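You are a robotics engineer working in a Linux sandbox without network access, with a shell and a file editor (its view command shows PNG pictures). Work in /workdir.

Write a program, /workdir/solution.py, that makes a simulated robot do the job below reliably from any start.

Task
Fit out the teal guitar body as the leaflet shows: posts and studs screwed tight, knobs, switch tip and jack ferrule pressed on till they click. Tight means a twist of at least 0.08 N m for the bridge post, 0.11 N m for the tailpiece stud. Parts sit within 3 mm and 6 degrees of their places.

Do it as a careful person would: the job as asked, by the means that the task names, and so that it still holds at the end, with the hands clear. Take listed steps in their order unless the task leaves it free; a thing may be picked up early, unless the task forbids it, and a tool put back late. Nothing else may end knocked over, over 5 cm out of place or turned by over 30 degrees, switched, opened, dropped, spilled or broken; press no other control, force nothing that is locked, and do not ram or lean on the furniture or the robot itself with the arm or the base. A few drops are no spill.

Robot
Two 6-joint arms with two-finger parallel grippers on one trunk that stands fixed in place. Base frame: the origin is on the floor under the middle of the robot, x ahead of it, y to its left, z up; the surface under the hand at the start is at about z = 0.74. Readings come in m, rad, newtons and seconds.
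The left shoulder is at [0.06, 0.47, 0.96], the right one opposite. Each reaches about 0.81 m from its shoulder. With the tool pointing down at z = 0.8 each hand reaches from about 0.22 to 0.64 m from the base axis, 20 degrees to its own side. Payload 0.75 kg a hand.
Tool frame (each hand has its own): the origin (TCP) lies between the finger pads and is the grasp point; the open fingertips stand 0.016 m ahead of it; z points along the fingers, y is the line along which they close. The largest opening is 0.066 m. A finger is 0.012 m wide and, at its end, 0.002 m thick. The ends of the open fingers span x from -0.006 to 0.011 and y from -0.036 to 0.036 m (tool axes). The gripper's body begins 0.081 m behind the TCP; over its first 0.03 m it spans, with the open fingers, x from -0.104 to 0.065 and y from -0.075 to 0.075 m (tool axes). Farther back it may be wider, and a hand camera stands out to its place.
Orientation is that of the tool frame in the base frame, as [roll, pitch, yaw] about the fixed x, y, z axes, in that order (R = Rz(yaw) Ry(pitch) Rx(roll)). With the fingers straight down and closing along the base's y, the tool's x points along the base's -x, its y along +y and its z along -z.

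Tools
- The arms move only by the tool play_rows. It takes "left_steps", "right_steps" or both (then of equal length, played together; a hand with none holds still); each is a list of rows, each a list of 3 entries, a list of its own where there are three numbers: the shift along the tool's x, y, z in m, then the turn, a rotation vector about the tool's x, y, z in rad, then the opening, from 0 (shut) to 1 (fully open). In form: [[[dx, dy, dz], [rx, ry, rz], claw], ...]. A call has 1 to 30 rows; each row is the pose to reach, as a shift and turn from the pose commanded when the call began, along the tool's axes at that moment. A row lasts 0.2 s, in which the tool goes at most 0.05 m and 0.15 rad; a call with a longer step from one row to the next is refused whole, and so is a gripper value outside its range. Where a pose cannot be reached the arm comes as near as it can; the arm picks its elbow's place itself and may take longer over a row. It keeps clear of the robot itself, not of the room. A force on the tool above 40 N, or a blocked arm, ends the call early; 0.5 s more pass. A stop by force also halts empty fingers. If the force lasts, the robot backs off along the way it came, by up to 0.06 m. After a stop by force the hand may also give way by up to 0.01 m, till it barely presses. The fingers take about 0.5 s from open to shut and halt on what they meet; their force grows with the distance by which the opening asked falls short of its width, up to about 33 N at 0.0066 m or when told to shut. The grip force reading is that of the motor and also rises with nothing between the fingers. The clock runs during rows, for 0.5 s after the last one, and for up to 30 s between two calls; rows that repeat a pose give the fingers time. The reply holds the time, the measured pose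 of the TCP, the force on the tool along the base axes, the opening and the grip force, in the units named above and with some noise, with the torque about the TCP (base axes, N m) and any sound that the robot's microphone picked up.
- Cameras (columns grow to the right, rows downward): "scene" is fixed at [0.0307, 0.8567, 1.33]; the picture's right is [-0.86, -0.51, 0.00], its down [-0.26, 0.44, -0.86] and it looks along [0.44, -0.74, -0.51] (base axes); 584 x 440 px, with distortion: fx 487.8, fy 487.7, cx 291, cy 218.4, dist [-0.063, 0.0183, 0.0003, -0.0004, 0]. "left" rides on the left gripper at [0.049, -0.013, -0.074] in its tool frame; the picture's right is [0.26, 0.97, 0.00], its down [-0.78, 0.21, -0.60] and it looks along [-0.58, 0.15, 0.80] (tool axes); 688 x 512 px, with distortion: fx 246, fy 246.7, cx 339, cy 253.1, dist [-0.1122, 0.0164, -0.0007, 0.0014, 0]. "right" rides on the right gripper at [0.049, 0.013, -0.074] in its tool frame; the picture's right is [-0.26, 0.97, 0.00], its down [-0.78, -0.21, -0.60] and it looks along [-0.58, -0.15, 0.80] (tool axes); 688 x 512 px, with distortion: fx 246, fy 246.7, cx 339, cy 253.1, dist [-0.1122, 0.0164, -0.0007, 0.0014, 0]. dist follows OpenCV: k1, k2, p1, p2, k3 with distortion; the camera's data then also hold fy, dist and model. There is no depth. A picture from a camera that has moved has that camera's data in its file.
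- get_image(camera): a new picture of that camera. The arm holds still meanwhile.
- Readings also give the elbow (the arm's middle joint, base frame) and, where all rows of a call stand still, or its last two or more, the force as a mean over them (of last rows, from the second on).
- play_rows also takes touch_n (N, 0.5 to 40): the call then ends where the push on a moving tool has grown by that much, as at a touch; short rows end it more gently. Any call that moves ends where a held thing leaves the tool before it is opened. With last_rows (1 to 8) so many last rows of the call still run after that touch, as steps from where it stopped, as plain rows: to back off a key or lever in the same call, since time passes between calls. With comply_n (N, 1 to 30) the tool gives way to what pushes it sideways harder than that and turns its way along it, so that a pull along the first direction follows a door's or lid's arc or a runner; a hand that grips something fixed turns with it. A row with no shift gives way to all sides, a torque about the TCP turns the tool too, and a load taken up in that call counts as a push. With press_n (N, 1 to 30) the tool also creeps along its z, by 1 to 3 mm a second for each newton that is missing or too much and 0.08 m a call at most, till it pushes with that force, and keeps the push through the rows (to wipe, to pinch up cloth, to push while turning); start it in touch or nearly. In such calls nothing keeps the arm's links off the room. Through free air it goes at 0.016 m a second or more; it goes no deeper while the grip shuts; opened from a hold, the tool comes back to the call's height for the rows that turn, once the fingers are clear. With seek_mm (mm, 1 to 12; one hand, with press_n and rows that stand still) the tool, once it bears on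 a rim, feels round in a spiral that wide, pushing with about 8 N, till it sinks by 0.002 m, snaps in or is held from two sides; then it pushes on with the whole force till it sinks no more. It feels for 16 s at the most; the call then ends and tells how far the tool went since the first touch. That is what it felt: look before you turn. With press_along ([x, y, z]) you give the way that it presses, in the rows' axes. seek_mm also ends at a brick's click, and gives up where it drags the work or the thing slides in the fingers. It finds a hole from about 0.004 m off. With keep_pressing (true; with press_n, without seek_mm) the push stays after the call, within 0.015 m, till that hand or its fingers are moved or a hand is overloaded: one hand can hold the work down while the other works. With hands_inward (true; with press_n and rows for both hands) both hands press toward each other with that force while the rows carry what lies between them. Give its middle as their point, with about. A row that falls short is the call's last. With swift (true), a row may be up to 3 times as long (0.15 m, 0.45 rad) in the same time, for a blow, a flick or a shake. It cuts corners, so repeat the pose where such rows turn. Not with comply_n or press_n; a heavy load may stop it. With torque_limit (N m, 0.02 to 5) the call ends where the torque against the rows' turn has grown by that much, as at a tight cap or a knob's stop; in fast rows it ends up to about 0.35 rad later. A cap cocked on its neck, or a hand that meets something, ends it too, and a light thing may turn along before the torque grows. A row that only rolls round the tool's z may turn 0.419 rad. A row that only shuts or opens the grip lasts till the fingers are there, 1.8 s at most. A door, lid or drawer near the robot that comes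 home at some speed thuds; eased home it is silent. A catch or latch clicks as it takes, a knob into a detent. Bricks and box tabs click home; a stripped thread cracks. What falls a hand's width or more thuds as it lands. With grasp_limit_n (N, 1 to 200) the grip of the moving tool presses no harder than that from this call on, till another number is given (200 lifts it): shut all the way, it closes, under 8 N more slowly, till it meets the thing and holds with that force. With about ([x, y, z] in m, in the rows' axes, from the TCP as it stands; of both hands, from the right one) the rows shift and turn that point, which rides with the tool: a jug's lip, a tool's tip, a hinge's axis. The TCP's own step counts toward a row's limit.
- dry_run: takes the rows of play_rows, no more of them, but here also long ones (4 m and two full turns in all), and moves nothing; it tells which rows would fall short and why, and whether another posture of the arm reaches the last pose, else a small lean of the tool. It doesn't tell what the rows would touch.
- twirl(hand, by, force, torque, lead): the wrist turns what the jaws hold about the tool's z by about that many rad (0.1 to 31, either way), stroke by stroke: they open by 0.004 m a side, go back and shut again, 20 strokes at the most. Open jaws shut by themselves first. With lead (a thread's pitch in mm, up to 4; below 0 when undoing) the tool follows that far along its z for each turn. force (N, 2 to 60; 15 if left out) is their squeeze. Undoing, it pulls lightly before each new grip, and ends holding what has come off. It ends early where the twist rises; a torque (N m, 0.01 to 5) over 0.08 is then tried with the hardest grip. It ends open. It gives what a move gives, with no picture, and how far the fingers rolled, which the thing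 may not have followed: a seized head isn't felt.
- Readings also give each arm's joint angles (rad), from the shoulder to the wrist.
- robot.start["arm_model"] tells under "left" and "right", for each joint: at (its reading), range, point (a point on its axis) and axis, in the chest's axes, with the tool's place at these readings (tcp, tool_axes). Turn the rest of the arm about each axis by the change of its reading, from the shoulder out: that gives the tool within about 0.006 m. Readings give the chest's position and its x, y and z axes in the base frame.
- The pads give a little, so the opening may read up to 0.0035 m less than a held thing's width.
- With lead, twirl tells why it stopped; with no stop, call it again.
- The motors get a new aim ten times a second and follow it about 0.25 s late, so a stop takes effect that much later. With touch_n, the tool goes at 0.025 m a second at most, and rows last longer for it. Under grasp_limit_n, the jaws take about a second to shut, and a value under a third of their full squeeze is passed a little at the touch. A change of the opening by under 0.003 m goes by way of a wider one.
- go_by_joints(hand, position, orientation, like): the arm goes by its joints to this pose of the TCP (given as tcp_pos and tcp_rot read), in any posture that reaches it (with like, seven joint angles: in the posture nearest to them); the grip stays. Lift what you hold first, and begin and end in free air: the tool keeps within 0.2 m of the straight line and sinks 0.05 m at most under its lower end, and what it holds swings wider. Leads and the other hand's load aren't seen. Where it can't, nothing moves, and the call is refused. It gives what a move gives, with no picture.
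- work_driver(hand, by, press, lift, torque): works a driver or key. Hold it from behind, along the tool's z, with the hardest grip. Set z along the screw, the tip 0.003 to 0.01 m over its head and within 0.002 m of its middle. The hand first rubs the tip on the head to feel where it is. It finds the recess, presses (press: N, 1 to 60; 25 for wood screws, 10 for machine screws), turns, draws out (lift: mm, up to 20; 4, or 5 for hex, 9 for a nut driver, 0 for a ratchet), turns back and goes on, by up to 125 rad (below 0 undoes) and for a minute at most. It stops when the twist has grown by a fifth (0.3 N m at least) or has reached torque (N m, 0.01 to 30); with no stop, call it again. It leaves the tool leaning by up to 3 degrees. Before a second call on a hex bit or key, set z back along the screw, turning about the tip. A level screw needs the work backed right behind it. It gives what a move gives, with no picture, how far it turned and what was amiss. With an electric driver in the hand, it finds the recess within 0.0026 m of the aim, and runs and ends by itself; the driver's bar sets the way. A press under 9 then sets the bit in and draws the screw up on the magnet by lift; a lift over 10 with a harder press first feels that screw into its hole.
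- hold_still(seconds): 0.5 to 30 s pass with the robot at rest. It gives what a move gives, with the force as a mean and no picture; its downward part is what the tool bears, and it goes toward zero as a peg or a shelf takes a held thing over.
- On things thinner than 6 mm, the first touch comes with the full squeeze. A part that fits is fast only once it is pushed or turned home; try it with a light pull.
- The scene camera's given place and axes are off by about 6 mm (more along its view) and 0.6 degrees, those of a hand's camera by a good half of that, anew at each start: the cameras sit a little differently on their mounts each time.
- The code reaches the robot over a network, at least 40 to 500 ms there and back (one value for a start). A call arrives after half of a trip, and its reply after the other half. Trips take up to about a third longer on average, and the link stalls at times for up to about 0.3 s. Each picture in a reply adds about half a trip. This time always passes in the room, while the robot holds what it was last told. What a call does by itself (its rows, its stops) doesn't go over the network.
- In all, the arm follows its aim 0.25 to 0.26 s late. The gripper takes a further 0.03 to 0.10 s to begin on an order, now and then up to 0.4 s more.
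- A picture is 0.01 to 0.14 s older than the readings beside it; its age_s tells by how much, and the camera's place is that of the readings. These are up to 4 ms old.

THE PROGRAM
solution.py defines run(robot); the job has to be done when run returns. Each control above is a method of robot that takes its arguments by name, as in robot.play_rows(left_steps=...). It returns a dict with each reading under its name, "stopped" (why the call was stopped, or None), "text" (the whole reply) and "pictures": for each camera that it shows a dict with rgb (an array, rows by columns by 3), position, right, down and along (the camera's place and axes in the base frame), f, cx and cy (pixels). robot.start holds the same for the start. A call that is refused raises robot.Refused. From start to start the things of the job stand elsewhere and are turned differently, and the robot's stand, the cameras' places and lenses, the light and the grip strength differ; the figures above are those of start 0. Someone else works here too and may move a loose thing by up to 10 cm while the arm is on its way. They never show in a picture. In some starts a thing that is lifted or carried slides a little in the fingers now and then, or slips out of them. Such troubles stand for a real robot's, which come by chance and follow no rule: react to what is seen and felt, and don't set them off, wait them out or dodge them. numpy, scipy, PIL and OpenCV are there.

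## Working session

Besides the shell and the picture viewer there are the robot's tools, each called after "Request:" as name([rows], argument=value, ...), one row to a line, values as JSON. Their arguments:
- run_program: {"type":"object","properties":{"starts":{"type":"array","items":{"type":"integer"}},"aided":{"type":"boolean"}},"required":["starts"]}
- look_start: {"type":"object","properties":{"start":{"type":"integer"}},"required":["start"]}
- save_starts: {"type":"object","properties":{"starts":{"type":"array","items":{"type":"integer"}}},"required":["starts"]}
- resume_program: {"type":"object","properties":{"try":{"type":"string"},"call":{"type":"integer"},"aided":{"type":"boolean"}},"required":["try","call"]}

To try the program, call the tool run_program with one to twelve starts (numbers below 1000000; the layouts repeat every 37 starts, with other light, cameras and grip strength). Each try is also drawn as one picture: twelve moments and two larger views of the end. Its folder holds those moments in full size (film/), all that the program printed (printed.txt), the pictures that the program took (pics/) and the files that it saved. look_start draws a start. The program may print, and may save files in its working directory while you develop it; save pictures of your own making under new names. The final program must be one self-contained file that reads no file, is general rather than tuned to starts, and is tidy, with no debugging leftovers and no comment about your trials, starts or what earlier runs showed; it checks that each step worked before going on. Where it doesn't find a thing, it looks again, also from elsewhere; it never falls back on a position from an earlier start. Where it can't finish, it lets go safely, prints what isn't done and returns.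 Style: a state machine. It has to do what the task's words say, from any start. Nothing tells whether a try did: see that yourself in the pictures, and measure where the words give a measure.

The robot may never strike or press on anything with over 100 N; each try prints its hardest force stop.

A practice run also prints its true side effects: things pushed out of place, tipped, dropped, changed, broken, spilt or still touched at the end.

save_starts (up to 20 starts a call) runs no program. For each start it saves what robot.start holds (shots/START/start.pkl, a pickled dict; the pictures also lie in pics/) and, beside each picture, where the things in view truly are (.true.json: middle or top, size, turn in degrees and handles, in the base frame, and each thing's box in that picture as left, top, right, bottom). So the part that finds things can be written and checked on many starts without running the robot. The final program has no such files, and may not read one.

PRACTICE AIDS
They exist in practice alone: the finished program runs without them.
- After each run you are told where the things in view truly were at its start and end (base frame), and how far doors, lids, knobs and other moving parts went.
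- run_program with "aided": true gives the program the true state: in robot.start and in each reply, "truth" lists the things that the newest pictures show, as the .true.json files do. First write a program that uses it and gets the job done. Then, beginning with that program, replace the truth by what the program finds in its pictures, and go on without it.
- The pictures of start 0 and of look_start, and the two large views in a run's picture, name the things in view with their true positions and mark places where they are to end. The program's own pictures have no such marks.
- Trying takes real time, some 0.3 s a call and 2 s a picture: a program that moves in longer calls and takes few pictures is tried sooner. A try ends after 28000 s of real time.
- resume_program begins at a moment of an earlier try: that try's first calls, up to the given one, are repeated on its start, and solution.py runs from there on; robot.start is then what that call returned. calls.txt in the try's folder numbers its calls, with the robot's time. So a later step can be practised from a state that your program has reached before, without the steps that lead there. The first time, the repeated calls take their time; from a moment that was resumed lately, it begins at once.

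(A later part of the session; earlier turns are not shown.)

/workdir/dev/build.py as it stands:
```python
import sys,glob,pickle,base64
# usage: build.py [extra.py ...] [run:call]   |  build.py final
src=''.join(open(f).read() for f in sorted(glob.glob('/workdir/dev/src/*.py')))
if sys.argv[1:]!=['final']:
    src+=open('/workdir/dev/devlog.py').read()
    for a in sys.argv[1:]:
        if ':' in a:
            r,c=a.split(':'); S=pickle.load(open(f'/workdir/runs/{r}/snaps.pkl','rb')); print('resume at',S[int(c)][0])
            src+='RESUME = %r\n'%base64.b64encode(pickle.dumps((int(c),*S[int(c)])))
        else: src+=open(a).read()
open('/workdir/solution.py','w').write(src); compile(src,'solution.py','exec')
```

```bash
cd /workdir/dev && cat src/e_arm.py; cat devlog.py; cat s.py
```

```text
# ---------------------------------------------------------------- the arms

DOWN = np.diag([-1.0, 1, -1])
PAD_END = np.array([FINGER_OFFSET, 0, FINGERTIP])


class Arm:
    """Moves one hand through true poses and takes its pictures."""

    STIFFNESS = np.array([600, 290, 280, 250, 110, 35.0])
    LONGEST = 0.6

    def __init__(self, robot, readings, calibration, name):
        self.robot, self.readings, self.calibration, self.name = robot, readings, calibration, name
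        self.side = 1 if name == "left" else -1
        shoulder = np.add(readings["chest position"], readings["arm_model"][name]["point"][1])
        self.linkage = Linkage(shoulder.round(3))
        self.command, self.opening, self.clicked = self.read(), FULL_GAP, False
        self.mount = inverse(self.read()) @ camera_of(readings["pictures"][name])

    def reading(self, what):
        return np.array(self.readings[f"{self.name}_{what}"], float)

    def read(self):
        return frame(self.reading("tcp_pos"), Rotation.from_euler("xyz", self.reading("tcp_rot")).as_matrix())

    @property
    def pose(self):
        return self.calibration.true_pose(self, self.read())

    @property
    def gap(self):
        return float(self.reading("finger_gap"))

    def joints(self, pose=None):
        """The joint angles as they read now, or as they would read at a true pose."""
        if pose is None:
            return self.linkage.joints(self.read())
        wrist = self.linkage.wrist(pose)
        pose = shifted(pose, wrist * (1, 1, 0) * min(0, self.LONGEST / norm(wrist) - 1))
        return self.linkage.joints(self.calibration.read_pose(self, pose))

    def strain(self, poses):
        """How awkward poses are for the arm; infinite where they are out of its range."""
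        q, stretch = self.linkage.joints(poses), self.linkage.stretch(poses)
        shares = np.maximum(0, [(stretch - 0.57) / 0.026, (0.24 - stretch) / 0.08, (abs(q[..., 3]) - 1.2) / 1.2,
                                (0.6 - q[..., 4]) / 0.3, (q[..., 4] - 1.85) / 0.22, (abs(q[..., 5]) - 2.3) / 0.58])
        return np.where(shares.max(0) < 1, (shares ** 2).sum(0) + 0.1 * abs(q[..., 5]), np.inf)

    def over(self, point, yaw=None, lean=0.0):
        """The pose that points down at a point, leaning away from the shoulder."""
        x, y, _ = point - self.linkage.shoulder
        outward, yaw = np.arctan2(y, x), -0.26 * self.side if yaw is None else yaw
        return frame(point, rot_z(outward) @ rot_y(-lean) @ rot_z(yaw - outward) @ DOWN)

    def call(self, control, **arguments):
        reply = getattr(self.robot, control)(**arguments)
        self.readings.update(reply)
        heard = str(reply.get("heard"))
        self.clicked = (self.clicked or "snap" in heard) and heard.rfind("pop") <= heard.rfind("snap")
        return reply

    def picture(self):
        return Shot(self.robot.get_image(camera=self.name)["pictures"][self.name])

    def look(self):
        shot, pose = self.picture(), self.pose
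        shot.camera = pose @ self.mount
        return without_hand(shot, pose, self.gap)

    def find_mount(self):
        """Finds the camera's place on the hand from the outline of the open fingers."""
        shot = self.picture()
        shot.camera = self.mount
        fit = fit_shape([shot], finger_shape(self.gap), np.eye(4), looseness(5, 0.22),
                        (30, 20, 12, 7, 4, 2, 1.5), self.mount[:3, 3])
        if fit.support > 0.85:
            self.mount = inverse(fit.pose) @ self.mount
        return fit.support > 0.85

    def lags(self, q):
        """By how much an aim must lead each joint: against its weight, and against its friction."""
        tool, points, _ = self.linkage.chain(q)
        reach, forearm = norm((points[3] + tool[:3, 3] - 2 * points[0])[:2]) / 2, norm((points[3] - points[2])[:2])
        return (np.array([0, -0.04 * reach, -0.03 * forearm, 0, 0, 0]),
                np.array([0.0015, 0.003 + 0.021 * reach, 0.005, 0.002, 0.002, 0.002]))

    def aim(self, pose, push=0.0, sinking=1):
        """The command with which the hand sinks (or rises) to a pose and bears down there with a force."""
        q = self.joints(pose)
        weight, friction = self.lags(q)
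        give = push * self.linkage.jacobian(q)[2] / self.STIFFNESS
        return self.linkage.tool(q + weight + sinking * friction * np.eye(6)[1] - give)

    def play(self, commands, **options):
        """Leads the command through the given ones; tells whether it got to the end."""
        for first in range(0, len(commands), 30):
            steps = [inverse(self.command) @ command for command in commands[first:first + 30]]
            rows = [[step[:3, 3].tolist(), rot_vector(step[:3, :3]).tolist(), self.opening / FULL_GAP] for step in steps]
            if self.call("play_rows", **{f"{self.name}_steps": rows}, **options)["stopped"]:
                self.jump(self.aim(self.pose, sinking=0))
                return False
            self.command = commands[first + len(steps) - 1]
        return True

    def slide(self, *commands, step=30 * MM, **options):
        """Leads the command along straight lines."""
        rows = []
        for start, end in zip((self.command, *commands), commands):
            twist = twist_between(start, end)
            count = int(max(norm(twist[:3]) / step, norm(twist[3:]) / 0.145)) + 1
            rows += [twisted(start, twist * k / count) for k in range(1, count)] + [end]
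        return self.play(rows, **options)

    def miss(self, pose, point=PAD_END):
        """The twist that is left from the tool to a pose, taken at a point of the tool."""
        return twist_between(self.pose @ frame(point), pose @ frame(point))

    def rise(self, by, step=12 * MM, way=UP):
        """Takes up the shoulder's slack and goes up."""
        return self.slide(*(self.aim(shifted(self.pose, way * height), sinking=-1) for height in (0, by)), step=step)

    def jump(self, command):
        """Sets the command outright. Rows only ever add to it, and after a stop it is not known exactly."""
        q, s = self.linkage.joints(command), -self.side
        try:
            done = not self.call("go_by_joints", hand=self.name, position=command[:3, 3].tolist(),
                                 orientation=Rotation.from_matrix(command[:3, :3]).as_euler("xyz").tolist(),
                                 like=[s * q[0], q[1], 0.0, q[2], s * q[3], q[4], s * q[5]])["stopped"]
        except self.robot.Refused:
            done = False
        self.command = command if done else self.aim(self.pose, sinking=0)
        return done

    def swing(self, pose):
        """Goes by the joints, through free air."""
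        goal = self.joints(pose)
        weight, friction = self.lags(goal)
        command = self.linkage.tool(goal + weight + friction * np.sign(goal - self.joints()))
        return self.jump(command) or self.slide(command) and self.jump(command)

    def grip(self, opening, **options):
        self.opening = float(np.clip(opening, 0, FULL_GAP))
        return self.play([self.command], **options)

    def roll(self, angle, axis, opening, pace, **options):
        """Sets the fingers and turns them about a line through the wrist; tells why it stopped early, if it did."""
        def turned(by):
            return twisted(np.eye(4), np.r_[0, 0, 0, by * axis], -self.linkage.HAND * UP)
        before, self.opening = self.joints()[5], opening
        turns = np.linspace(0, angle, min(30, int(abs(angle) / pace) + 2))
        rows = [[turned(by)[:3, 3].round(7).tolist(), (by * axis).tolist(), opening / FULL_GAP] for by in turns]
        stop = self.call("play_rows", **{f"{self.name}_steps": rows}, **options)["stopped"] or ""
        self.command = self.command @ turned(self.joints()[5] - before if stop else angle)
        if stop:
            self.jump(self.command if "torque" in stop else self.aim(self.pose, sinking=0))
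        return stop

    def travel(self, goal, relief, points, margin):
        """Goes up, across and down to a pose, so that the tool's points clear the relief by a margin."""
        start, shares = self.pose, np.linspace(0, 1, 81)
        first, last = self.linkage.joints(start), self.linkage.joints(goal)
        path = np.array([self.linkage.tool(first + share * (last - first)) for share in shares])
        path[:, :3, 3] = start[:3, 3] + shares[:, None] * (goal - start)[:3, 3]
        turn = max(norm(twist_between(a, b)[3:]) for a, b in zip(path, path[1:]))
        stride = int(np.clip(min(0.135 / (turn + 1e-6), 80 * 36 * MM / (norm((goal - start)[:3, 3]) + 1e-6)), 1, 80))
        path[:, 2, 3] += np.maximum(0, relief.overlap(points, path) + margin)
        path[-1, 2, 3] = max(path[-1, 2, 3], goal[2, 3] + 12 * MM)
        path[:, 2, 3] = maximum_filter1d(path[:, 2, 3], 4 * stride + 1)
        rising = [self.aim(pose, sinking=-1) for pose in (start, path[0], path[0]) if path[0, 2, 3] > start[2, 3] + 5 * MM]
        across = [self.aim(pose, sinking=0) for pose in path[::-stride][::-1]]
        sinking = [self.aim(shifted(goal, UP * height)) for height in np.array([60, 35, 18, 7, 0]) * MM
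                   if height <= path[-1, 2, 3] - goal[2, 3] + 1e-6]
        return self.slide(*rising, *across, self.aim(path[-1], sinking=-0.5), *sinking, step=45 * MM)


def camera_of(picture):
    left, _, right = np.linalg.svd(np.array([picture["right"], picture["down"], picture["along"]], float).T)
    return frame(picture["position"], left @ right)


# ---------------------------------------------------------------- room for the hands

class Relief:
    """The height of everything on the table, as a raster, and widened by several margins."""

    LOW, CELL, SIZE = np.array([0.0, -0.9]), 1.5 * MM, (700, 1200)
    MARGINS = {1: 30.0, 2: 1.5, 4: 0.4, 7: 0.15}    # cells, and the cost of coming that near

    def __init__(self):
        self.heights = np.full(self.SIZE, TABLE, np.float32)

    def cells(self, points):
        return np.clip(((points[..., :2] - self.LOW) / self.CELL).round().astype(np.int32), 0, np.subtract(self.SIZE, 1))

    def fill(self, outline, height):
        cv2.fillPoly(self.heights, [np.ascontiguousarray(self.cells(outline)[:, ::-1], np.int32)], float(height))

    def add(self, points):
        """Raises the area that the points span to the highest of them."""
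        cells = self.cells(points)
        (top, left), (bottom, right) = cells.min(0), cells.max(0) + 1
        outline = cv2.convexHull(np.ascontiguousarray((cells - (top, left))[:, ::-1], np.int32))
        area = cv2.fillPoly(np.zeros((bottom - top, right - left), np.float32), [outline], float(points[:, 2].max()))
        self.heights[top:bottom, left:right] = np.maximum(self.heights[top:bottom, left:right], area)

    def buries(self, points):
        """The share of the points that lie under the surface."""
        cells = self.cells(points)
        return (self.heights[cells[..., 0], cells[..., 1]] > points[..., 2]).mean(-1)

    @cached_property
    def layers(self):
        discs = [cv2.getStructuringElement(cv2.MORPH_ELLIPSE, (2 * n + 1, 2 * n + 1)) for n in self.MARGINS]
        return np.dstack([cv2.dilate(self.heights, disc) for disc in discs])

    def depths(self, points, poses):
        """For each pose and margin, how deep the deepest of the points lies."""
        placed = points @ np.swapaxes(poses[:, :3, :3], 1, 2) + poses[:, None, :3, 3]
        cells = self.cells(placed)
        return (self.layers[cells[..., 0], cells[..., 1]] - placed[..., 2:].astype(np.float32)).max(1)

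    def overlap(self, points, poses):
        return self.depths(points, poses)[:, -1]

    def cost(self, points, poses):
        """The fingertips may just reach the floor; anything deeper counts."""
        return np.clip(self.depths(points, poses) / MM - 2, 0, 1) @ list(self.MARGINS.values())


def way_out(tool):
    """The steepest way up that keeps a part midway between the fingers, for a unit of height."""
    closing = tool[:3, 1]
    return (UP - closing * closing[2]) / max(0.3, 1 - closing[2] ** 2)


def hand_points(opening):
    """Points on the lower side of a hand, in the tool's frame."""
    corners = np.array([[(4.9, 0, 16), (-4.9, 0, 16), (-4.9, 2, 16), (4.9, 2, 16)],
                        [(21, 4.5, -38), (-24.5, 5.3, -38), (-18, 26, -38), (21, 26, -38)]], float)
    corners = np.concatenate([corners, (corners + np.roll(corners, 1, 1)) / 2], 1)
    finger = np.concatenate([corners[0] + share * (corners[1] - corners[0]) for share in np.linspace(0, 1, 7) ** 1.5])
    finger = finger * MM + (FINGER_OFFSET, opening / 2, 0)
    housing = [(x, y, -72) for x in (-108, -70, -35, 0, 35) for y in (-78, -40, 0, 40, 78) if x > -50 or abs(y) < 50]
    housing += [(68, y, -64) for y in (-35, 0, 35)]
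    return np.r_[finger, finger * (1, -1, 1), np.array(housing) * MM]




# ---- development hooks
import pickle, time, traceback, builtins, io, base64, zlib
np.set_printoptions(linewidth=200, suppress=True, precision=1)
_out = open('out.txt', 'w')
def print(*a, **k): builtins.print(*a, **k, file=_out, flush=True)
U = np.array([1e3] * 3 + [57.3] * 3)
KINDS = {k.name: k for ks in Bench.SIDES.values() for k in ks}
RESUME = None
class Log:
    def __init__(s, robot): s.r = robot; s.L = []; s.Refused = robot.Refused; s.start = robot.start; s.last = robot.start; s.tag = ''; s.npic = 0; s.n0 = 0; s.snaps = {}
    @property
    def n(s): return s.n0 + len(s.L)
    def __getattr__(s, n):
        def f(**k):
            t = time.time(); r = getattr(s.r, n)(**k)
            rr = dict(r, pictures={a: {c: d for c, d in b.items() if c != 'rgb'} for a, b in r.get('pictures', {}).items()})
            s.L.append(dict(name=n, n=s.n + 1, args=k, reply=rr, wall=time.time() - t, tag=s.tag, before={a: b for a, b in s.last.items() if a not in ('pictures', 'text', 'arm_model', 'truth')}, notes=[]))
            if 'left_tcp_pos' in r: s.last = r
            else: s.npic += 1
            extra = [l for l in r['text'].split('\n') if not l.startswith(('left_', 'right_', 'chest', 'time', 'left joints allow', 'right joints allow', 'stops so far')) and l.strip() and n != 'get_image' and 'truth' not in l]
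            if extra: print('   !#%d %s:' % (s.n, n), ' / '.join(extra)[:500].replace('; the commanded pose is now the measured one', ';M'))
            return r
        return f
    def note(s, **k):
        if s.L: s.L[-1]['notes'].append(k)
    def save(s): pickle.dump(s.L, open('log.pkl', 'wb')); pickle.dump(s.snaps, open('snaps.pkl', 'wb'))
class Pk(pickle.Pickler):
    def persistent_id(s, o):
        if isinstance(o, Kind): return ('k', o.name)
        if isinstance(o, Step): return ('s', ALL.index(o))
        if isinstance(o, Log): return ('r', 0)
        if isinstance(o, Route): return ('n', 0)
        if isinstance(o, type) and globals().get(o.__name__) is o and o.__module__ == Job.__module__: return ('c', o.__name__)
class Up(pickle.Unpickler):
    def persistent_load(s, p): return {'k': lambda v: KINDS[v], 's': lambda v: ALL[v], 'r': lambda v: LOG, 'n': lambda v: None, 'c': lambda v: globals()[v]}[p[0]](p[1])
ALL = list(LEAFLET)
def snap(job):
    job.bench.readings.pop('pictures', None); job.bench.readings.pop('truth', None); b = io.BytesIO(); Pk(b).dump(job); return zlib.compress(b.getvalue())
def wrap(cls, name, after):
    f = getattr(cls, name)
    def g(self, *a, **k):
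        r = f(self, *a, **k); after(self, r, *a, **k); return r
    setattr(cls, name, g)
def wrap_state(st):
    f = getattr(Job, st.name.lower())
    def g(self):
        global JOB
        JOB = self
        LOG.snaps.setdefault(LOG.n, (st.name, snap(self))); LOG.tag = st.name
        if st.name != 'NEXT_STEP': print(' %s #%d t%.0f' % (st.name, LOG.n, LOG.last['time']))
        r = f(self)
        if st.name == 'NEXT_STEP' and r.name in ('PLAN', 'REACH_SCREW'): print('STEP', ALL.index(self.step), self.step.kind.name, '#%d t%.0f' % (LOG.n, LOG.last['time'])); LOG.save()
        if st.name == 'SURVEY': print('  body', self.bench.calibration.state[:4] * U[:4])
        return r
    setattr(Job, st.name.lower(), g)
def lean(T): return np.degrees(np.arccos(np.clip(-T[2, 2], -1, 1)))
def hooks():
    global search_shape
    for st in State:
        if st.name != 'END': wrap_state(st)
    wrap(Bench, 'look', lambda s, r, arm, **k: LOG.note(camera=r.camera, T=arm.pose, gap=arm.gap, body=s.body, parts=[(p.kind.name, p.pose, bool(p.step)) for p in s.parts]))
    _learn = Calibration.learn
    def learn(s, arm, read, seen, info):
        d = (s.body() @ inverse(seen) - s.true_pose(arm, read))[:3, 3] / MM; _learn(s, arm, read, seen, info); print('   cal#%d' % LOG.n, d)
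    Calibration.learn = learn
    _ss = search_shape
    def search_shape(shots, shape, pose, *a, **k):
        f = _ss(shots, shape, pose, *a, **k); nm = [n for n, kk in KINDS.items() if kk.shape.corners is shape.corners]
        print('   fit#%d %.2f' % (LOG.n, f.support), twist_between(pose, f.pose) * U); LOG.note(kind=nm[0] if nm else None, pose=f.pose, guess=pose, support=f.support); return f
    wrap(Bench, 'gather', lambda s, r, shots, patch, kind: s.missing(kind) and print('   missing', kind.name))
    def weighed(s, r, shots, kind, guesses):
        D = []
        for f in r:
            if all(norm(apply(f.pose, kind.middle) - apply(g.pose, kind.middle)) > .01 or f.pose[:3, 2] @ g.pose[:3, 2] < .9 for g in D): D.append(f)
        print('   weigh#%d' % LOG.n, ' '.join('e%.0f/%.2f(%d,%d,%d)t%d' % (f.evidence, f.support, *(apply(f.pose, kind.middle) / MM), np.degrees(tilt_of(f.pose))) for f in D[:3]), truth(JOB, r and apply(r[0].pose, kind.middle)[:2].tolist()))
        if r: LOG.note(kind=kind.name, pose=r[0].pose, support=r[0].support)
    wrap(Bench, 'weigh', weighed)
    wrap(Route, 'first_grasp', lambda s, r: print('   plan', r[0].name, 'cost %.1f gcost %.1f lean %.0f seats %d' % (r[2], r[1].cost, lean(r[1].tool), r[1].seats), apply(r[1].tool, PAD_END) / MM, 'places', len(s.stages), 'width %.0f' % (r[1].width / MM)))
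    wrap(Route, 'destination', lambda s, r, arm, hold, seats: print('   dest', int(r[1]), r[0][:3, 3] / MM, 'tilt %.0f lean %.0f cost %.1f stretch %.3f' % (np.degrees(tilt_of(r[0])), lean(r[0] @ inverse(hold)), s.ease(arm, (r[0] @ inverse(hold))[None], arm.gap + SPARE)[0], arm.linkage.stretch(r[0] @ inverse(hold)))))
    def show(tag): return lambda s, r, *a, **k: print('    %s%s' % (tag, np.array(a, float)), (s.error() * U)[[0, 1, 2, 5]], 'F', s.arm.reading('contact_force').round().astype(int))
    wrap(Load, 'sink', show('sink')); wrap(Load, 'stir', show('stir'))
    wrap(Load, 'settle', lambda s, r, *a: print('    settled#%d' % LOG.n, r))
    _insp = Load.inspect
    def inspect(s):
        h = s.hold; r = _insp(s); print('   inspect', r, twist_between(h, s.hold) * U); return r
    Load.inspect = inspect
    wrap(Arm, 'roll', lambda s, r, a, *aa, **k: print('    roll#%d %.2f' % (LOG.n, a), not r, (JOB.load.error() * U)[:3], 'tip', -s.miss(JOB.load.goal(JOB.load.level), FINGERTIP * UP)[:3] / MM, 'lvl %.1f gap %.1f lag %.1f T %.2f' % (JOB.load.level, s.gap / MM, rot_vector((inverse(s.read()) @ s.command)[:3, :3])[2] * 1e3, s.reading('wrist_torque')[2]), 'Fz %d' % s.reading('contact_force')[2], truth(JOB)))
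    wrap(Arm, 'grip', lambda s, r, o, **k: o < MM and print('    gap %.1f' % (s.gap / MM), s.reading('grip_force')))
    wrap(Arm, 'travel', lambda s, r, goal, *a: print('    travel#%d' % LOG.n, s.miss(goal)[:3] / MM, 'gap %.1f' % (s.gap / MM)))
def run(robot):
    global LOG
    LOG = Log(robot); t = time.time(); hooks(); job = None
    try:
        if RESUME:
            LOG.n0, st, blob = pickle.loads(base64.b64decode(RESUME)); job = Up(io.BytesIO(zlib.decompress(blob))).load()
            job.bench.readings.update({k: v for k, v in robot.start.items() if k != 'pictures'}); resumed(job)
            if st not in ('NEXT_STEP', 'PLAN', 'SEARCH', 'SCRUTINISE', 'WITHDRAW'): job.route = Route(job.bench, job.part, job.step)
            job.run(State[st])
        else: job = Job(LOG); job.run()
    except Exception: print(traceback.format_exc()[-1500:]); builtins.print(traceback.format_exc()[-400:])
    finally:
        LOG.save(); m = 'calls %d pics %d sim %.0f wall %.0f cpu %.0f left %s' % (LOG.n, LOG.npic, LOG.last['time'], time.time() - t, time.process_time(), [ALL.index(s) for s in job.steps_left()] if job else '?'); print(m); builtins.print(m)
def resumed(job): pass
TN = {'amber knob': 'volume knob', 'black knob': 'tone knob', 'bridge': 'guitar bridge', 'silver pickup': 'neck pickup', 'black pickup': 'bridge pickup', 'pickguard': 'white pickguard'}
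def truth(job, c=None):
    c = c or (job.bench.body @ job.step.seat())[:2, 3]; n = job.step.kind.name
    T = [t for l in LOG.L[:-4:-1] for t in l['reply'].get('truth') or [] if t['name'] == TN.get(n, n) and norm(np.array(t['centre'][:2]) - c) < .025]
    return 'yaw %d tilt %d foot %d' % (T[0]['yaw'], T[0]['tilt'], T[0]['foot_top_z'][0] * 1e3 + .5) if T else ''
# s.py run... : one line per step
import sys,re,glob
for run in sys.argv[1:]:
  for d in sorted(glob.glob('/workdir/runs/'+run+'*')):
    print('==',d.split('/')[-1]); line='survey'; st=''; ang=0; nstir=0
    def flush():
        global ang,nstir,line
        if nstir>3: line+='(stir%d)'%nstir
        nstir=0
    for l in open(d+'/out.txt'):
        w=l.split()
        if not w: continue
        if w[0]=='STEP': flush(); print(line); line='%s %s'%(w[1],w[-2]); ang=0; st=''
        elif l.startswith(' ') and not l.startswith('  ') and w[0].isupper():
            flush(); prev=st; st=w[0]
            c={'PLAN':'','APPROACH':'','TAKE':'','CARRY':'','SET_DOWN':' D','INSERT':' I','PRESS':'p','PUSH_HOME':' PUSH','REACH_SCREW':' R','RUN_DOWN':'','TIGHTEN':' T','VERIFY':' V','SEARCH':' SEARCH'+w[1],'SURVEY':'','SCRUTINISE':' SC','WITHDRAW':' W'}.get(st,' '+st)
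            if st=='TIGHTEN' and prev=='RUN_DOWN': line+=' %.1f'%ang
            line+=c
        elif w[0]=='plan': line+=' %s%s'%(w[1][0].upper(),w[7])+('(c%s)'%w[3] if float(w[3])>12 else '')
        elif w[0]=='dest': line+='>' if w[1]=='1' else ('f' if ' 78' in l.split(']')[0][-8:] else 't')+(w[w.index('tilt')+1] if w[w.index('tilt')+1]!='0' else '')
        elif w[0]=='inspect' and w[1]=='False': line+='?'
        elif w[0].startswith('stir'): nstir+=1
        elif w[0].startswith('settled') and w[1]=='False': line+='~'
        elif w[0].startswith('roll#') and float(w[1])<0:
            ang-=float(w[1])
            if st=='TIGHTEN': line+='%.2f'%-float(w[1])
        elif w[0].startswith('fit#') and (st=='VERIFY' or st=='APPROACH' and float(w[1])<.5): line+=('%s,' if st=='VERIFY' else '(f%s)')%w[1][2:]
        elif w[0].startswith('cal#') and st!='SURVEY':
            v=[abs(float(x)) for x in re.findall(r'-?[\d.]+',l.split('[')[1])]
            if max(v)>1.6: line+='(cal%.1f)'%max(v)
        elif w[0]=='see' and st=='SURVEY' and 'tip' in l and ' 0 ' in l: line+=' tip '+' '.join(w[5:7])
        elif w[0]=='missing': line+=' -'+w[-1]
        elif w[0].startswith('weigh') and st=='SCRUTINISE': line+=':'+(re.sub(r'\(.*\)','',w[1]) if len(w)>1 else 'no')+(('=t'+w[w.index('tilt')+1]) if 'tilt' in w else '')
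        elif w[0]=='body': line+=' '+' '.join(w)
        elif w[0].startswith('!#'):
            if 'torque grew' in l: line+='!'
            elif 'snap' in l and 'stopped' not in l: line+='*'
            else: line+=' {'+l.strip()[1:110].replace('play_rows: ','').replace('stopped in row','row')+'}'
        elif not l.startswith(' ') and not l.startswith('Not done'): line+=' | '+l.strip()[:150]
    print(line)
```

```bash
cd /workdir/dev && python3 build.py && cat src/d_parts.py
```

```text
# ---------------------------------------------------------------- the parts

@dataclass
class Grip:
    """Where the fingertips go on a part (mm), its width there, and the heading of the tool's x."""
    point: tuple
    width: float
    heading: float = 0.0
    cost: float = 0.0
    seats: bool = True          # whether the part can be seated when held so


@dataclass(eq=False)
class Kind:
    name: str
    shape: Shape
    face: float                 # the height in mm of the level edges by which it is spotted
    period: float               # the turn after which it looks the same; 0 for a round part
    grips: list
    support: float              # the share of its edges that a clear sighting confirms
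    light: tuple = (0, 9)       # the range of its brightness against its surroundings
    yellow: tuple = (-9, 9)     # the range of its yellowness
    shelf: float = TABLE        # the height on which it is laid out
    waist: float = None         # the height in mm at which it is gripped when it has fallen over, if not half way up

    @cached_property
    def height(self):
        return self.shape.corners[:, 2].max()

    @cached_property
    def radius(self):
        return norm(self.shape.corners[:, :2], axis=1).max()

    @cached_property
    def middle(self):
        return UP * self.height / 2

    @cached_property
    def filling(self):
        """Points all through the solid."""
        corners = self.shape.corners
        points = np.random.default_rng(0).uniform(corners.min(0), corners.max(0), (1500, 3))
        return points[self.shape.holds(points, -0.4)][:250]

    @cached_property
    def turns(self):
        """The turns that leave it as it was."""
        return np.array([spun(angle) for angle in np.arange(0, 2 * np.pi - 1e-6, self.period or np.pi / 12)])

    def attitudes(self):
        """Turns that bring each of its distinct sides to the top."""
        for tilt in np.radians(np.arange(0, 181, 15)):
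            count = 2 * round(np.sin(tilt) * self.period / np.radians(30))
            for turn in np.linspace(0, self.period, max(1, count), endpoint=False):
                yield rot_y(tilt) @ rot_z(turn)


def pickup_shape(dot_weight):
    shape = Shape().box((37.6, 69.6), (0, 24), weights=(0.4, 0.4, 0)).loop(rectangle((36.4, 67.8)), 24.8)
    for x in (-9, 9):
        for y in np.arange(-2.5, 3) * 10.3:
            shape.circle(2.35, 25, (x, y), dot_weight)
    return shape


def ring_shape():
    shape, outside, window = Shape(), rectangle((46.7, 89.7)), rectangle((39.2, 71.2))
    for side in (1, -1):
        shape.box((3.75, 89.7), (0, 8), (side * 21.475, 0), (0, 0, 0))
        shape.box((46.7, 9.25), (0, 8), (0, side * 40.225), (0, 0, 0))
    for corner in outside:
        shape.line((*corner, 0), (*corner, 8), 0.4)
    return shape.loop(outside, 8).loop(outside, 0, 0.4).loop(window, 8).loop(window, 0, 0.4)


def bridge_shape():
    shape = Shape().box((12.9, 91.2), (0, 9.9), weights=(0.3, 0.3, 1))
    for k in np.arange(-2.5, 3):
        shape.box((5.7, 8.9), (9.9, 11), (1.4 * k, 10.25 * k), (0.4, 0, 0.2))
        shape.box((1.5, 6), (11, 13), (1.4 * k, 10.25 * k), (0, 0, 0))
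    return shape.circle(3.2, 9.9, (0, 37), 2).circle(3.2, 9.9, (0, -37), 2)


def tailpiece_shape():
    shape = Shape().box((16.8, 101.7), (0, 4.1), weights=(1, 1, 0.7))
    shape.box((17.5, 58), (4.1, 9.3), weights=(0.2, 0.3, 0.5)).box((13, 54), (9.3, 11.5), weights=(0, 0, 0))
    return shape.circle(4.9, 4.1, (0, 41)).circle(4.9, 4.1, (0, -41))


def guard_shape():
    outline = [(-72.1, 23.7), (-75.6, 3.6), (-76.9, -6.3), (-76, -12.6), (-72.9, -18.2), (-66.3, -21.5), (-57.1, -21.8),
               (-47.1, -19.7), (-37.2, -17.3), (-25.7, -16), (-14.2, -15.5), (-2.8, -16.1), (8.6, -17.4), (20.1, -19.7),
               (31.5, -22), (42.9, -23.5), (54.3, -24.1), (64.3, -22.9), (70.3, -20.1), (74.9, -15.6), (77.3, -9.1),
               (77.3, -2.1), (74.6, 7.7), (68.3, 23.7)]
    shape = Shape(spacing=2).box((154, 47.5), (0, 2.9), weights=(0, 0, 0)).loop(outline, 3, change=BRIGHTER)
    return shape.circle(2.6, 3, (-55, 2.5), 2).circle(2.6, 3, (55, -2.5), 2)


def knob_shape():
    shape = Shape().cone((12.3, 11.45), (0, 14.2), weights=(0.7, 1, 0.8)).circle(3.2, 0, weight=2)
    return shape.cone(7.6, (14.2, 15.3), weights=(0, 0, 1))


def post_shape():
    shape = Shape().cone(3.8, (0, 11.5), weights=(0.2, 0.5, 0)).cone(9.6, (11.5, 18.6), weights=(0.2, 0.3, 1))
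    return shape.cone(2.2, (18.6, 29.1), weights=(0, 0.7, 0.7))


def stud_shape():
    shape = Shape().cone(3.9, (0, 16.6), weights=(0.5, 1, 0))
    return shape.cone(8.4, (16.6, 30.7), weights=(1, 1, 0)).circle(8.2, 30.8)


def ferrule_shape():
    shape = Shape().cone(6, (0, 11.3), weights=(0.2, 0.3, 0))
    return shape.cone(9.6, (11.3, 20), weights=(0.2, 0.3, 1)).circle(2.9, 20, change=DARKER)


class TipShape(Shape):
    """A cone under a dome."""

    RADIUS, CENTRE = 5.4, 13 * UP

    def __init__(self):
        super().__init__()
        self.cone((4.3, self.RADIUS), (0, 13), weights=(1, 1, 0)).cone((self.RADIUS, 2), (13, 18), weights=(0, 0, 0))

    def outlines(self, eye):
        sight = (eye / MM - self.CENTRE) / norm(eye / MM - self.CENTRE)
        normals = around(1, 24)[:, :2] @ np.linalg.svd(sight[None])[2][1:]
        normals = self.RADIUS * normals[normals[:, 2] > -0.2]
        return super().outlines(eye) + [self.rows(self.CENTRE + normals, np.cross(sight, normals) * np.pi / 12, 1)]


def washer_shape():
    return Shape().cone(16.7, (0, 1.6), weights=(0.2, 0, 1)).circle(6.4, 1.6)


def rack_shape():
    shape = Shape(spacing=3).box((34, 170), (0, 20), weights=(0.3, 0, 0.4))
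    for y in (-66, -22, 22, 66):
        shape.circle(4.2, 20, (0, y), 2, DARKER)
    return shape


def tray_shape():
    """The tray with its holders, in the frame of the pickguard that lies on it."""
    shape = Shape().box((172, 142), (-17, -11), (0, -40)).box((11, 64), (-11, 0), (-36, -2))
    shape.box((11, 64), (-11, 0), (36, -2)).cone(12, (-11, 3), (53, -80))
    return shape.cone(4, (-11, 5), (0, -80)).cone(9, (-11, -1), (-58, -80))


def bar_grips(width, z, offset):
    return [Grip((0, y, z), width, np.pi / 2, abs(y) / 20) for y in (0, -offset, offset)]


SILVERY, GOLDEN = (-9, 0.17), (0.33, 9)
POST = Kind("bridge post", post_shape(), 18.6, 0, [Grip((0, 0, 12.5), 19)], 0.75, yellow=SILVERY)
STUD = Kind("tailpiece stud", stud_shape(), 31, 0, [Grip((0, 0, 20), 17)], 0.75, yellow=GOLDEN, waist=23.5)
FERRULE = Kind("jack ferrule", ferrule_shape(), 20, 0, [Grip((0, 0, 16), 20)], 0.75, yellow=SILVERY, waist=15.5)
TIP = Kind("switch tip", TipShape(), 13, 0, [Grip((0, 0, 6), 10)], 0.6, (0.75, 9), (-9, 0.35))
VOLUME_KNOB = Kind("amber knob", knob_shape(), 14.75, 0, [Grip((0, 0, 4), 24)], 0.75, yellow=GOLDEN)
TONE_KNOB = Kind("black knob", knob_shape(), 14.75, 0, [Grip((0, 0, 4), 24)], 0.75, (0, 0.8), (-9, 0.25))
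WASHER = Kind("switch washer", washer_shape(), 1.6, 0, [Grip((0, 0, -1.3), 33)], 0.8, (0.95, 9), shelf=TABLE + 16 * MM)
GUARD = Kind("pickguard", guard_shape(), 3, 2 * np.pi, [Grip((-12, 4, -0.6), 39, turn) for turn in (0, np.pi)], 0.8,
             shelf=TABLE + 17 * MM)
BLACK_PICKUP = Kind("black pickup", pickup_shape(0.6), 25, np.pi, bar_grips(38, 17.5, 22), 0.65, (0, 0.6))
SILVER_PICKUP = Kind("silver pickup", pickup_shape(0.1), 25, np.pi, bar_grips(38, 17.5, 22), 0.6, (0.7, 9), SILVERY)
RING = Kind("pickup ring", ring_shape(), 8, np.pi,
            bar_grips(47, 2, 30) + [Grip((0, y, 2), 9, 0, 2, False) for y in (-40.3, 40.3)], 0.8, (0.85, 9))
BRIDGE = Kind("bridge", bridge_shape(), 9.9, np.pi, bar_grips(14, 2.5, 24), 0.75, yellow=(-9, 0.3))
TAILPIECE = Kind("tailpiece", tailpiece_shape(), 4.1, np.pi, bar_grips(18, 2.5, 20), 0.7, yellow=GOLDEN)
RACK = Kind("rack", rack_shape(), 20, np.pi, [], 0.7)
TRAY = tray_shape()


class Fixing(Enum):
    LAID = auto()       # it only lies in its place
    GUIDED = auto()     # it slides into or over something
    PRESSED = auto()
    SCREWED = auto()


@dataclass
class Thread:
    """The height (mm) of a screw's base where its thread begins, the twist (N m) that is tight, and the grip for turning."""
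    start: float
    torque: float
    grip: Grip
    pitch: float = 1.25


@dataclass(eq=False)
class Step:
    """A part's place on the body, and the heights (mm) of its base where it meets its seat and when it is home."""
    kind: Kind
    at: tuple
    entry: float
    home: float
    fixing: Fixing
    thread: Thread = None

    def seat(self, height=None):
        return frame(np.array([*self.at, self.home if height is None else height]) * MM)

    def standing(self, pose):
        """How many mm over its home the part stands at a pose in the body's frame; infinite if it is off its seat."""
        kind = self.kind
        x, y, z = (apply(pose, kind.middle) - apply(self.seat(), kind.middle)) / MM
        turn = abs(wrapped(yaw_of(pose), kind.period)) if kind.period else 0
        return z if np.hypot(x, y) < 2.6 and tilt_of(pose) < 0.1 and turn < 0.06 and z > -4 else np.inf


LEAFLET = [
    *(Step(POST, at, 0, -11.2, Fixing.SCREWED, Thread(-6, 0.08, Grip((0, 0, 14.2), 20))) for at in POST_HOLES),
    Step(TAILPIECE, np.mean(STUD_HOLES, 0), 0, 0, Fixing.LAID),
    *(Step(STUD, at, 4.6, -11.8, Fixing.SCREWED, Thread(-4, 0.11, Grip((0, 0, 26.5), 17))) for at in STUD_HOLES),
    Step(BRIDGE, np.mean(POST_HOLES, 0), 17.6, 6.7, Fixing.GUIDED),
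    Step(BLACK_PICKUP, CAVITIES[0], 0, -15, Fixing.GUIDED),
    Step(SILVER_PICKUP, CAVITIES[1], 0, -15, Fixing.GUIDED),
    *(Step(RING, at, 9.5, 0, Fixing.GUIDED) for at in CAVITIES),
    Step(GUARD, np.mean(GUARD_PINS, 0), 5.9, 0, Fixing.GUIDED),
    Step(FERRULE, JACK_HOLE, 0, -11.5, Fixing.PRESSED),
    Step(WASHER, SWITCH, 3.9, 0, Fixing.GUIDED),
    Step(TIP, SWITCH, 14.5, 5.7, Fixing.PRESSED),
    *(Step(TONE_KNOB, at, 11.5, 2.3, Fixing.PRESSED) for at in TONE_POTS),
    *(Step(VOLUME_KNOB, at, 11.5, 2.3, Fixing.PRESSED) for at in VOLUME_POTS),
]


# ---------------------------------------------------------------- spotting parts

class Patch:
    """A level rectangle of the room as a raster whose cells are a whole number of mm wide."""

    def __init__(self, low, high, coarseness=1):
        self.low, self.coarseness, self.cell = np.array(low, float), coarseness, coarseness * MM
        self.size = tuple(cv2.getOptimalDFTSize(round(n)) for n in (np.array(high) - low) / self.cell)

    def spectrum(self, shots, height):
        """The transform of the edges on which the shots agree at a height, as complex numbers of doubled direction."""
        fine = np.moveaxis(np.indices(np.multiply(self.size, self.coarseness)), 0, -1) - (self.coarseness - 1) / 2
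        points = np.dstack([self.low + fine * MM, np.full(fine.shape[:2], height)]).astype(np.float32)
        total, weights = 0, 3.0
        for shot in shots:
            pixels, sight = shot.project(points), shot.camera[:3, 3] - points
            seen = cv2.erode(shot.shows(pixels).astype(np.uint8), np.ones((3, 3)))
            weight = seen * (sight[..., 2] / (sight ** 2).sum(2)) ** 4
            image = cv2.GaussianBlur(sample(shot.image, pixels), (0, 0), 0.7)
            edges = ((cv2.Sobel(image, -1, 0, 1) / 8 + 1j * cv2.Sobel(image, -1, 1, 0) / 8) ** 2).sum(2)
            total = total + weight * edges / (abs(edges) + cv2.GaussianBlur(abs(edges), (0, 0), 2) + 4.0 ** 2)
            weights = weights + weight
        edges = (total / weights).reshape(self.size[0], self.coarseness, self.size[1], -1).mean((1, 3))
        return fft2((edges - 0.8 * gaussian_filter(edges, 4)).astype(np.complex64))

    def matches(self, spectra, points, tangents, weights, span):
        """For each turn of some edges, as seen from above, the map of how well they match."""
        for yaw in np.arange(0, span + 1e-6, 2.5 * self.cell / norm(points[:, :2], axis=1).max()):
            cells = (points @ rot_z(yaw).T / self.cell).round().astype(int)
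            normals = (tangents[:, 1] - 1j * tangents[:, 0]) * np.exp(1j * yaw)
            template = np.zeros(self.size, np.complex64)
            np.add.at(template, (cells[:, 0], cells[:, 1]), weights * normals ** 2 / (abs(normals) + 1e-9))
            template /= np.maximum(abs(template), self.cell)
            yield yaw, ifft2(spectra * fft2(template / abs(template).sum() ** 0.6).conj()).real

    def peaks(self, scores, count):
        """The cells and places of the highest peaks of a map."""
        cells = np.argwhere((scores == cv2.dilate(scores, np.ones((13, 13)))) & (scores > 0.1))
        cells = sorted(map(tuple, cells), key=lambda cell: -scores[cell])[:count]
        return [(cell, self.low + np.array(cell) * self.cell) for cell in cells]


def spot_upright(shots, patch, kind, floor):
    """The likeliest poses of parts of a kind that stand upright on a floor."""
    table = kind.shape.edges(UP)
    weights = table[:, 9] * (abs(table[:, 2] / MM - kind.face) < 0.6)
    spectrum = patch.spectrum(shots, floor + kind.face * MM)
    best, yaws = np.zeros(patch.size, np.float32), np.zeros(patch.size)
    for yaw, scores in patch.matches(spectrum, table[:, :3], table[:, 3:6], weights, kind.period):
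        yaws[scores > best], best = yaw, np.maximum(best, scores)
    return [frame((*place, floor), rot_z(yaws[cell])) for cell, place in patch.peaks(best, 4 if kind.period else 8)]


def spot_fallen(shots, kind, relief):
    """Likely poses of a part that may lie anyhow, best first: its looks from all sides are matched under each camera."""
    coarseness = int(1 + kind.radius / 0.035)
    views = [(shot, Patch(shot.camera[:2, 3] - (0.09, 0.12), shot.camera[:2, 3] + (0.15, 0.12), coarseness), level)
             for shot in shots for level in np.linspace(TABLE, FACE, 3) + kind.height / 2]
    spectra, guesses = np.array([patch.spectrum([shot], level) for shot, patch, level in views]), []
    for attitude in kind.attitudes():
        table = kind.shape.evened().edges(kind.middle + attitude[2])
        points, tangents = (table[:, :3] - kind.middle) @ attitude.T, table[:, 3:6] @ attitude.T
        best, yaws = np.zeros(spectra.shape, np.float32), np.zeros(spectra.shape, np.float32)
        for yaw, scores in views[0][1].matches(spectra, points, tangents, table[:, 9], 2 * np.pi):
            yaws[scores > best], best = yaw, np.maximum(best, scores)
        for (shot, patch, level), scores, turns in zip(views, best, yaws):
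            for cell, place in patch.peaks(scores, 2):
                sight = (shot.camera[:3, 3] - (*place, level)) / norm(shot.camera[:3, 3] - (*place, level))
                pose = frame((*place, level), rot(np.cross(UP, sight)) @ rot_z(turns[cell]) @ attitude) @ frame(-kind.middle)
                shifts = np.arange(-16, 17, 2)[:, None] * MM * sight
                lowest = np.argmax(relief.buries(apply(pose, kind.filling) + shifts[:, None]) < 0.05)
                if lowest:
                    guesses.append((scores[cell], shifted(pose, shifts[lowest])))
    return [pose for _, pose in sorted(guesses, key=lambda guess: -guess[0])]


def colour_at(shots, points):
    """The median colour of some points over the shots that show them."""
    colours = [sample(shot.image, pixels)[shot.shows(pixels)] for shot in shots for pixels in [shot.project(points)]]
    colours = np.concatenate(colours)
    return np.median(colours, axis=0) + (1, 0, 0) if len(colours) else np.array([1.0, 0, 0])


def colour_misfit(shots, kind, pose):
    """How far the colour at a pose lies outside the ranges of a kind."""
    outer = kind.filling[norm(kind.filling[:, :2], axis=1) > (0 if kind.period else 0.7 * kind.radius)]
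    light, _, yellow = colour_at(shots, apply(pose, outer))
    beside = colour_at(shots, pose[:3, 3] + around(kind.radius + 15 * MM))[0]
    return sum(abs(value - np.clip(value, *limits))
               for value, limits in ((light / beside, kind.light), (yellow / light, kind.yellow)))
```

Request:
run_program(starts=[2,6,8,0], aided=true)

```text
start 2: the program ran to its end; ended at 2166 s after 1176 calls; force stops 0; side effects: none; picture: runs/020_start2/film.png
truly, at the start (base frame, m): neck pickup middle [0.491, -0.147, 0.752], turned -87.0 degrees; pickup ring middle [0.676, -0.304, 0.744], turned 160.0 degrees; bridge pickup middle [0.318, -0.186, 0.752], turned 123.0 degrees; pickup ring middle [0.583, -0.377, 0.744], turned -161.0 degrees; guitar bridge middle [0.356, -0.299, 0.746], turned -157.0 degrees; tailpiece middle [0.453, -0.271, 0.746], turned 45.0 degrees; white pickguard middle [0.549, 0.48, 0.758], turned -81.0 degrees; switch washer middle [0.465, 0.522, 0.757], turned -81.0 degrees; bridge post middle [0.449, -0.378, 0.754], turned -89.0 degrees; tailpiece stud middle [0.409, -0.385, 0.755], turned 148.0 degrees; bridge post middle [0.629, -0.263, 0.754], turned -65.0 degrees; tailpiece stud middle [0.515, -0.238, 0.749], turned -179.0 degrees; volume knob middle [0.388, 0.44, 0.747], turned 10.0 degrees; volume knob middle [0.292, 0.376, 0.747], turned -10.0 degrees; tone knob middle [0.4, 0.535, 0.747], turned 106.0 degrees; switch tip middle [0.631, 0.432, 0.749], turned -73.0 degrees
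truly, at the end (base frame, m): neck pickup middle [0.459, 0.045, 0.782], turned -88.0 degrees; pickup ring middle [0.455, 0.131, 0.788], turned -88.0 degrees; bridge pickup middle [0.456, 0.13, 0.782], turned 92.0 degrees; pickup ring middle [0.459, 0.044, 0.788], turned 92.0 degrees; guitar bridge middle [0.454, 0.183, 0.798], turned -88.0 degrees; tailpiece middle [0.452, 0.23, 0.79], turned -87.0 degrees; white pickguard middle [0.386, 0.074, 0.785], turned -88.0 degrees; switch washer middle [0.465, 0.522, 0.757], turned -81.0 degrees; tailpiece stud middle [0.494, 0.232, 0.788], turned -131.0 degrees; tailpiece stud middle [0.412, 0.229, 0.788], turned -140.0 degrees; volume knob middle [0.388, 0.44, 0.747], turned 10.0 degrees; volume knob middle [0.292, 0.376, 0.747], turned -10.0 degrees; tone knob middle [0.4, 0.535, 0.747], turned 106.0 degrees; tone knob middle [0.637, 0.629, 0.747], turned 3.0 degrees; switch tip middle [0.631, 0.432, 0.749], turned -73.0 degrees; jack ferrule middle [0.343, 0.511, 0.748], turned 58.0 degrees
calls 1176 pics 192 sim 2166 wall 2496 cpu 585 left [11, 12, 13, 14, 15, 16, 17]

start 6: the program ran to its end; ended at 3048 s after 1492 calls; force stops 2, the hardest at 40 N; side effects: none; picture: runs/020_start6/film.png
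truly, at the start (base frame, m): neck pickup middle [0.325, -0.259, 0.752], turned -62.0 degrees; pickup ring middle [0.516, -0.469, 0.744], turned 9.0 degrees; bridge pickup middle [0.339, -0.374, 0.752], turned -106.0 degrees; pickup ring middle [0.456, -0.275, 0.744], turned -115.0 degrees; guitar bridge middle [0.426, -0.436, 0.746], turned 12.0 degrees; tailpiece middle [0.719, -0.456, 0.746], turned -63.0 degrees; white pickguard middle [0.569, 0.353, 0.758], turned -90.0 degrees; switch washer middle [0.493, 0.409, 0.757], turned -90.0 degrees; bridge post middle [0.336, -0.45, 0.754], turned 177.0 degrees; bridge post middle [0.652, -0.249, 0.75], turned -84.0 degrees; tailpiece stud middle [0.453, -0.351, 0.755], turned -60.0 degrees; volume knob middle [0.406, 0.305, 0.747], turned 120.0 degrees; volume knob middle [0.514, 0.482, 0.747], turned 2.0 degrees; tone knob middle [0.416, 0.502, 0.747], turned -53.0 degrees; tone knob middle [0.676, 0.427, 0.747], turned -3.0 degrees; switch tip middle [0.387, 0.406, 0.749], turned -71.0 degrees
truly, at the end (base frame, m): neck pickup middle [0.325, -0.259, 0.752], turned -62.0 degrees; pickup ring middle [0.516, -0.469, 0.744], turned 9.0 degrees; bridge pickup middle [0.339, -0.374, 0.752], turned -106.0 degrees; pickup ring middle [0.456, -0.275, 0.744], turned -115.0 degrees; guitar bridge middle [0.426, -0.436, 0.746], turned 12.0 degrees; tailpiece middle [0.719, -0.456, 0.746], turned -63.0 degrees; white pickguard middle [0.569, 0.353, 0.758], turned -90.0 degrees; switch washer middle [0.493, 0.409, 0.757], turned -90.0 degrees; bridge post middle [0.376, 0.016, 0.78], turned -152.0 degrees; tailpiece stud middle [0.604, -0.474, 0.755], turned -58.0 degrees; bridge post middle [0.534, -0.325, 0.75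], turned -145.0 degrees; tailpiece stud middle [0.453, -0.351, 0.755], turned -60.0 degrees; volume knob middle [0.406, 0.305, 0.747], turned 120.0 degrees; volume knob middle [0.514, 0.482, 0.747], turned 2.0 degrees; tone knob middle [0.416, 0.502, 0.747], turned -53.0 degrees; tone knob middle [0.676, 0.427, 0.747], turned -3.0 degrees
calls 1492 pics 315 sim 3048 wall 3307 cpu 1090 left [0, 1, 2, 3, 4, 5, 6, 7, 8, 9, 10, 11, 12, 13, 14, 15, 16, 17]

start 8: the program ran to its end; ended at 2469 s after 1411 calls; force stops 2, the hardest at 43 N; side effects: none; picture: runs/020_start8/film.png
truly, at the start (base frame, m): neck pickup middle [0.32, -0.287, 0.752], turned 83.0 degrees; pickup ring middle [0.478, -0.294, 0.744], turned -79.0 degrees; bridge pickup middle [0.346, -0.373, 0.752], turned 40.0 degrees; pickup ring middle [0.364, -0.53, 0.744], turned -120.0 degrees; guitar bridge middle [0.344, -0.443, 0.746], turned -83.0 degrees; tailpiece middle [0.625, -0.539, 0.746], turned -37.0 degrees; white pickguard middle [0.573, 0.325, 0.758], turned -90.0 degrees; switch washer middle [0.498, 0.38, 0.757], turned -90.0 degrees; bridge post middle [0.449, -0.445, 0.754], turned 1.0 degrees; tailpiece stud middle [0.518, -0.508, 0.755], turned 180.0 degrees; bridge post middle [0.513, -0.404, 0.754], turned 34.0 degrees; tailpiece stud middle [0.339, -0.522, 0.757], turned 105.0 degrees; volume knob middle [0.398, 0.297, 0.747], turned 52.0 degrees; volume knob middle [0.418, 0.359, 0.747], turned -102.0 degrees; tone knob middle [0.544, 0.457, 0.747], turned -20.0 degrees; tone knob middle [0.316, 0.393, 0.747], turned 114.0 degrees
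truly, at the end (base frame, m): neck pickup middle [0.462, -0.11, 0.782], turned 90.0 degrees; pickup ring middle [0.462, -0.11, 0.788], turned -90.0 degrees; white pickguard middle [0.39, -0.078, 0.785], turned -90.0 degrees; switch washer middle [0.546, -0.159, 0.785], turned -37.0 degrees; volume knob middle [0.398, 0.297, 0.747], turned 52.0 degrees; volume knob middle [0.418, 0.359, 0.747], turned -102.0 degrees; tone knob middle [0.544, 0.457, 0.747], turned -20.0 degrees; tone knob middle [0.316, 0.393, 0.747], turned 114.0 degrees; switch tip middle [0.458, 0.33, 0.749], turned 44.0 degrees; jack ferrule middle [0.411, 0.162, 0.782], turned -66.0 degrees; trim board middle [0.538, 0.325, 0.751], turned -90.0 degrees; stud block middle [0.573, -0.365, 0.749], turned -90.0 degrees; electric guitar body middle [0.457, -0.026, 0.77], turned -90.0 degrees
calls 1411 pics 227 sim 2469 wall 2763 cpu 584 left [13, 14, 15, 16, 17]

start 0: the program ran to its end; ended at 1608 s after 892 calls; force stops 0; side effects: none; picture: runs/020_start0/film.png
truly, at the start (base frame, m): neck pickup middle [0.672, -0.282, 0.752], turned 85.0 degrees; pickup ring middle [0.66, -0.418, 0.744], turned -6.0 degrees; bridge pickup middle [0.325, -0.337, 0.752], turned 70.0 degrees; pickup ring middle [0.433, -0.35, 0.744], turned -70.0 degrees; guitar bridge middle [0.449, -0.511, 0.746], turned 57.0 degrees; tailpiece middle [0.388, -0.26, 0.746], turned 102.0 degrees; white pickguard middle [0.581, 0.375, 0.758], turned -84.0 degrees; switch washer middle [0.5, 0.423, 0.757], turned -84.0 degrees; bridge post middle [0.501, -0.231, 0.754], turned 132.0 degrees; tailpiece stud middle [0.287, -0.253, 0.755], turned 60.0 degrees; bridge post middle [0.516, -0.389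, 0.754], turned 56.0 degrees; tailpiece stud middle [0.349, -0.477, 0.755], turned 81.0 degrees; volume knob middle [0.272, 0.405, 0.747], turned -101.0 degrees; volume knob middle [0.416, 0.356, 0.747], turned -4.0 degrees; tone knob middle [0.755, 0.3, 0.747], turned 118.0 degrees; tone knob middle [0.369, 0.435, 0.747], turned -50.0 degrees
truly, at the end (base frame, m): neck pickup middle [0.672, -0.282, 0.752], turned 85.0 degrees; pickup ring middle [0.66, -0.418, 0.744], turned -6.0 degrees; bridge pickup middle [0.325, -0.337, 0.752], turned 70.0 degrees; pickup ring middle [0.433, -0.35, 0.744], turned -70.0 degrees; guitar bridge middle [0.449, -0.511, 0.746], turned 57.0 degrees; tailpiece middle [0.388, -0.26, 0.746], turned 102.0 degrees; white pickguard middle [0.581, 0.375, 0.758], turned -84.0 degrees; switch washer middle [0.5, 0.423, 0.757], turned -84.0 degrees; bridge post middle [0.5, -0.302, 0.75], turned -144.0 degrees; tailpiece stud middle [0.287, -0.253, 0.755], turned 60.0 degrees; tailpiece stud middle [0.349, -0.477, 0.755], turned 81.0 degrees; volume knob middle [0.272, 0.405, 0.747], turned -101.0 degrees; volume knob middle [0.416, 0.356, 0.747], turned -4.0 degrees; tone knob middle [0.755, 0.3, 0.747], turned 118.0 degrees; tone knob middle [0.369, 0.435, 0.747], turned -50.0 degrees; switch tip middle [0.489, 0.526, 0.749], turned -45.0 degrees
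calls 892 pics 204 sim 1608 wall 1983 cpu 747 left [0, 1, 2, 3, 4, 5, 6, 7, 8, 9, 10, 11, 12, 13, 14, 15, 16, 17]
```

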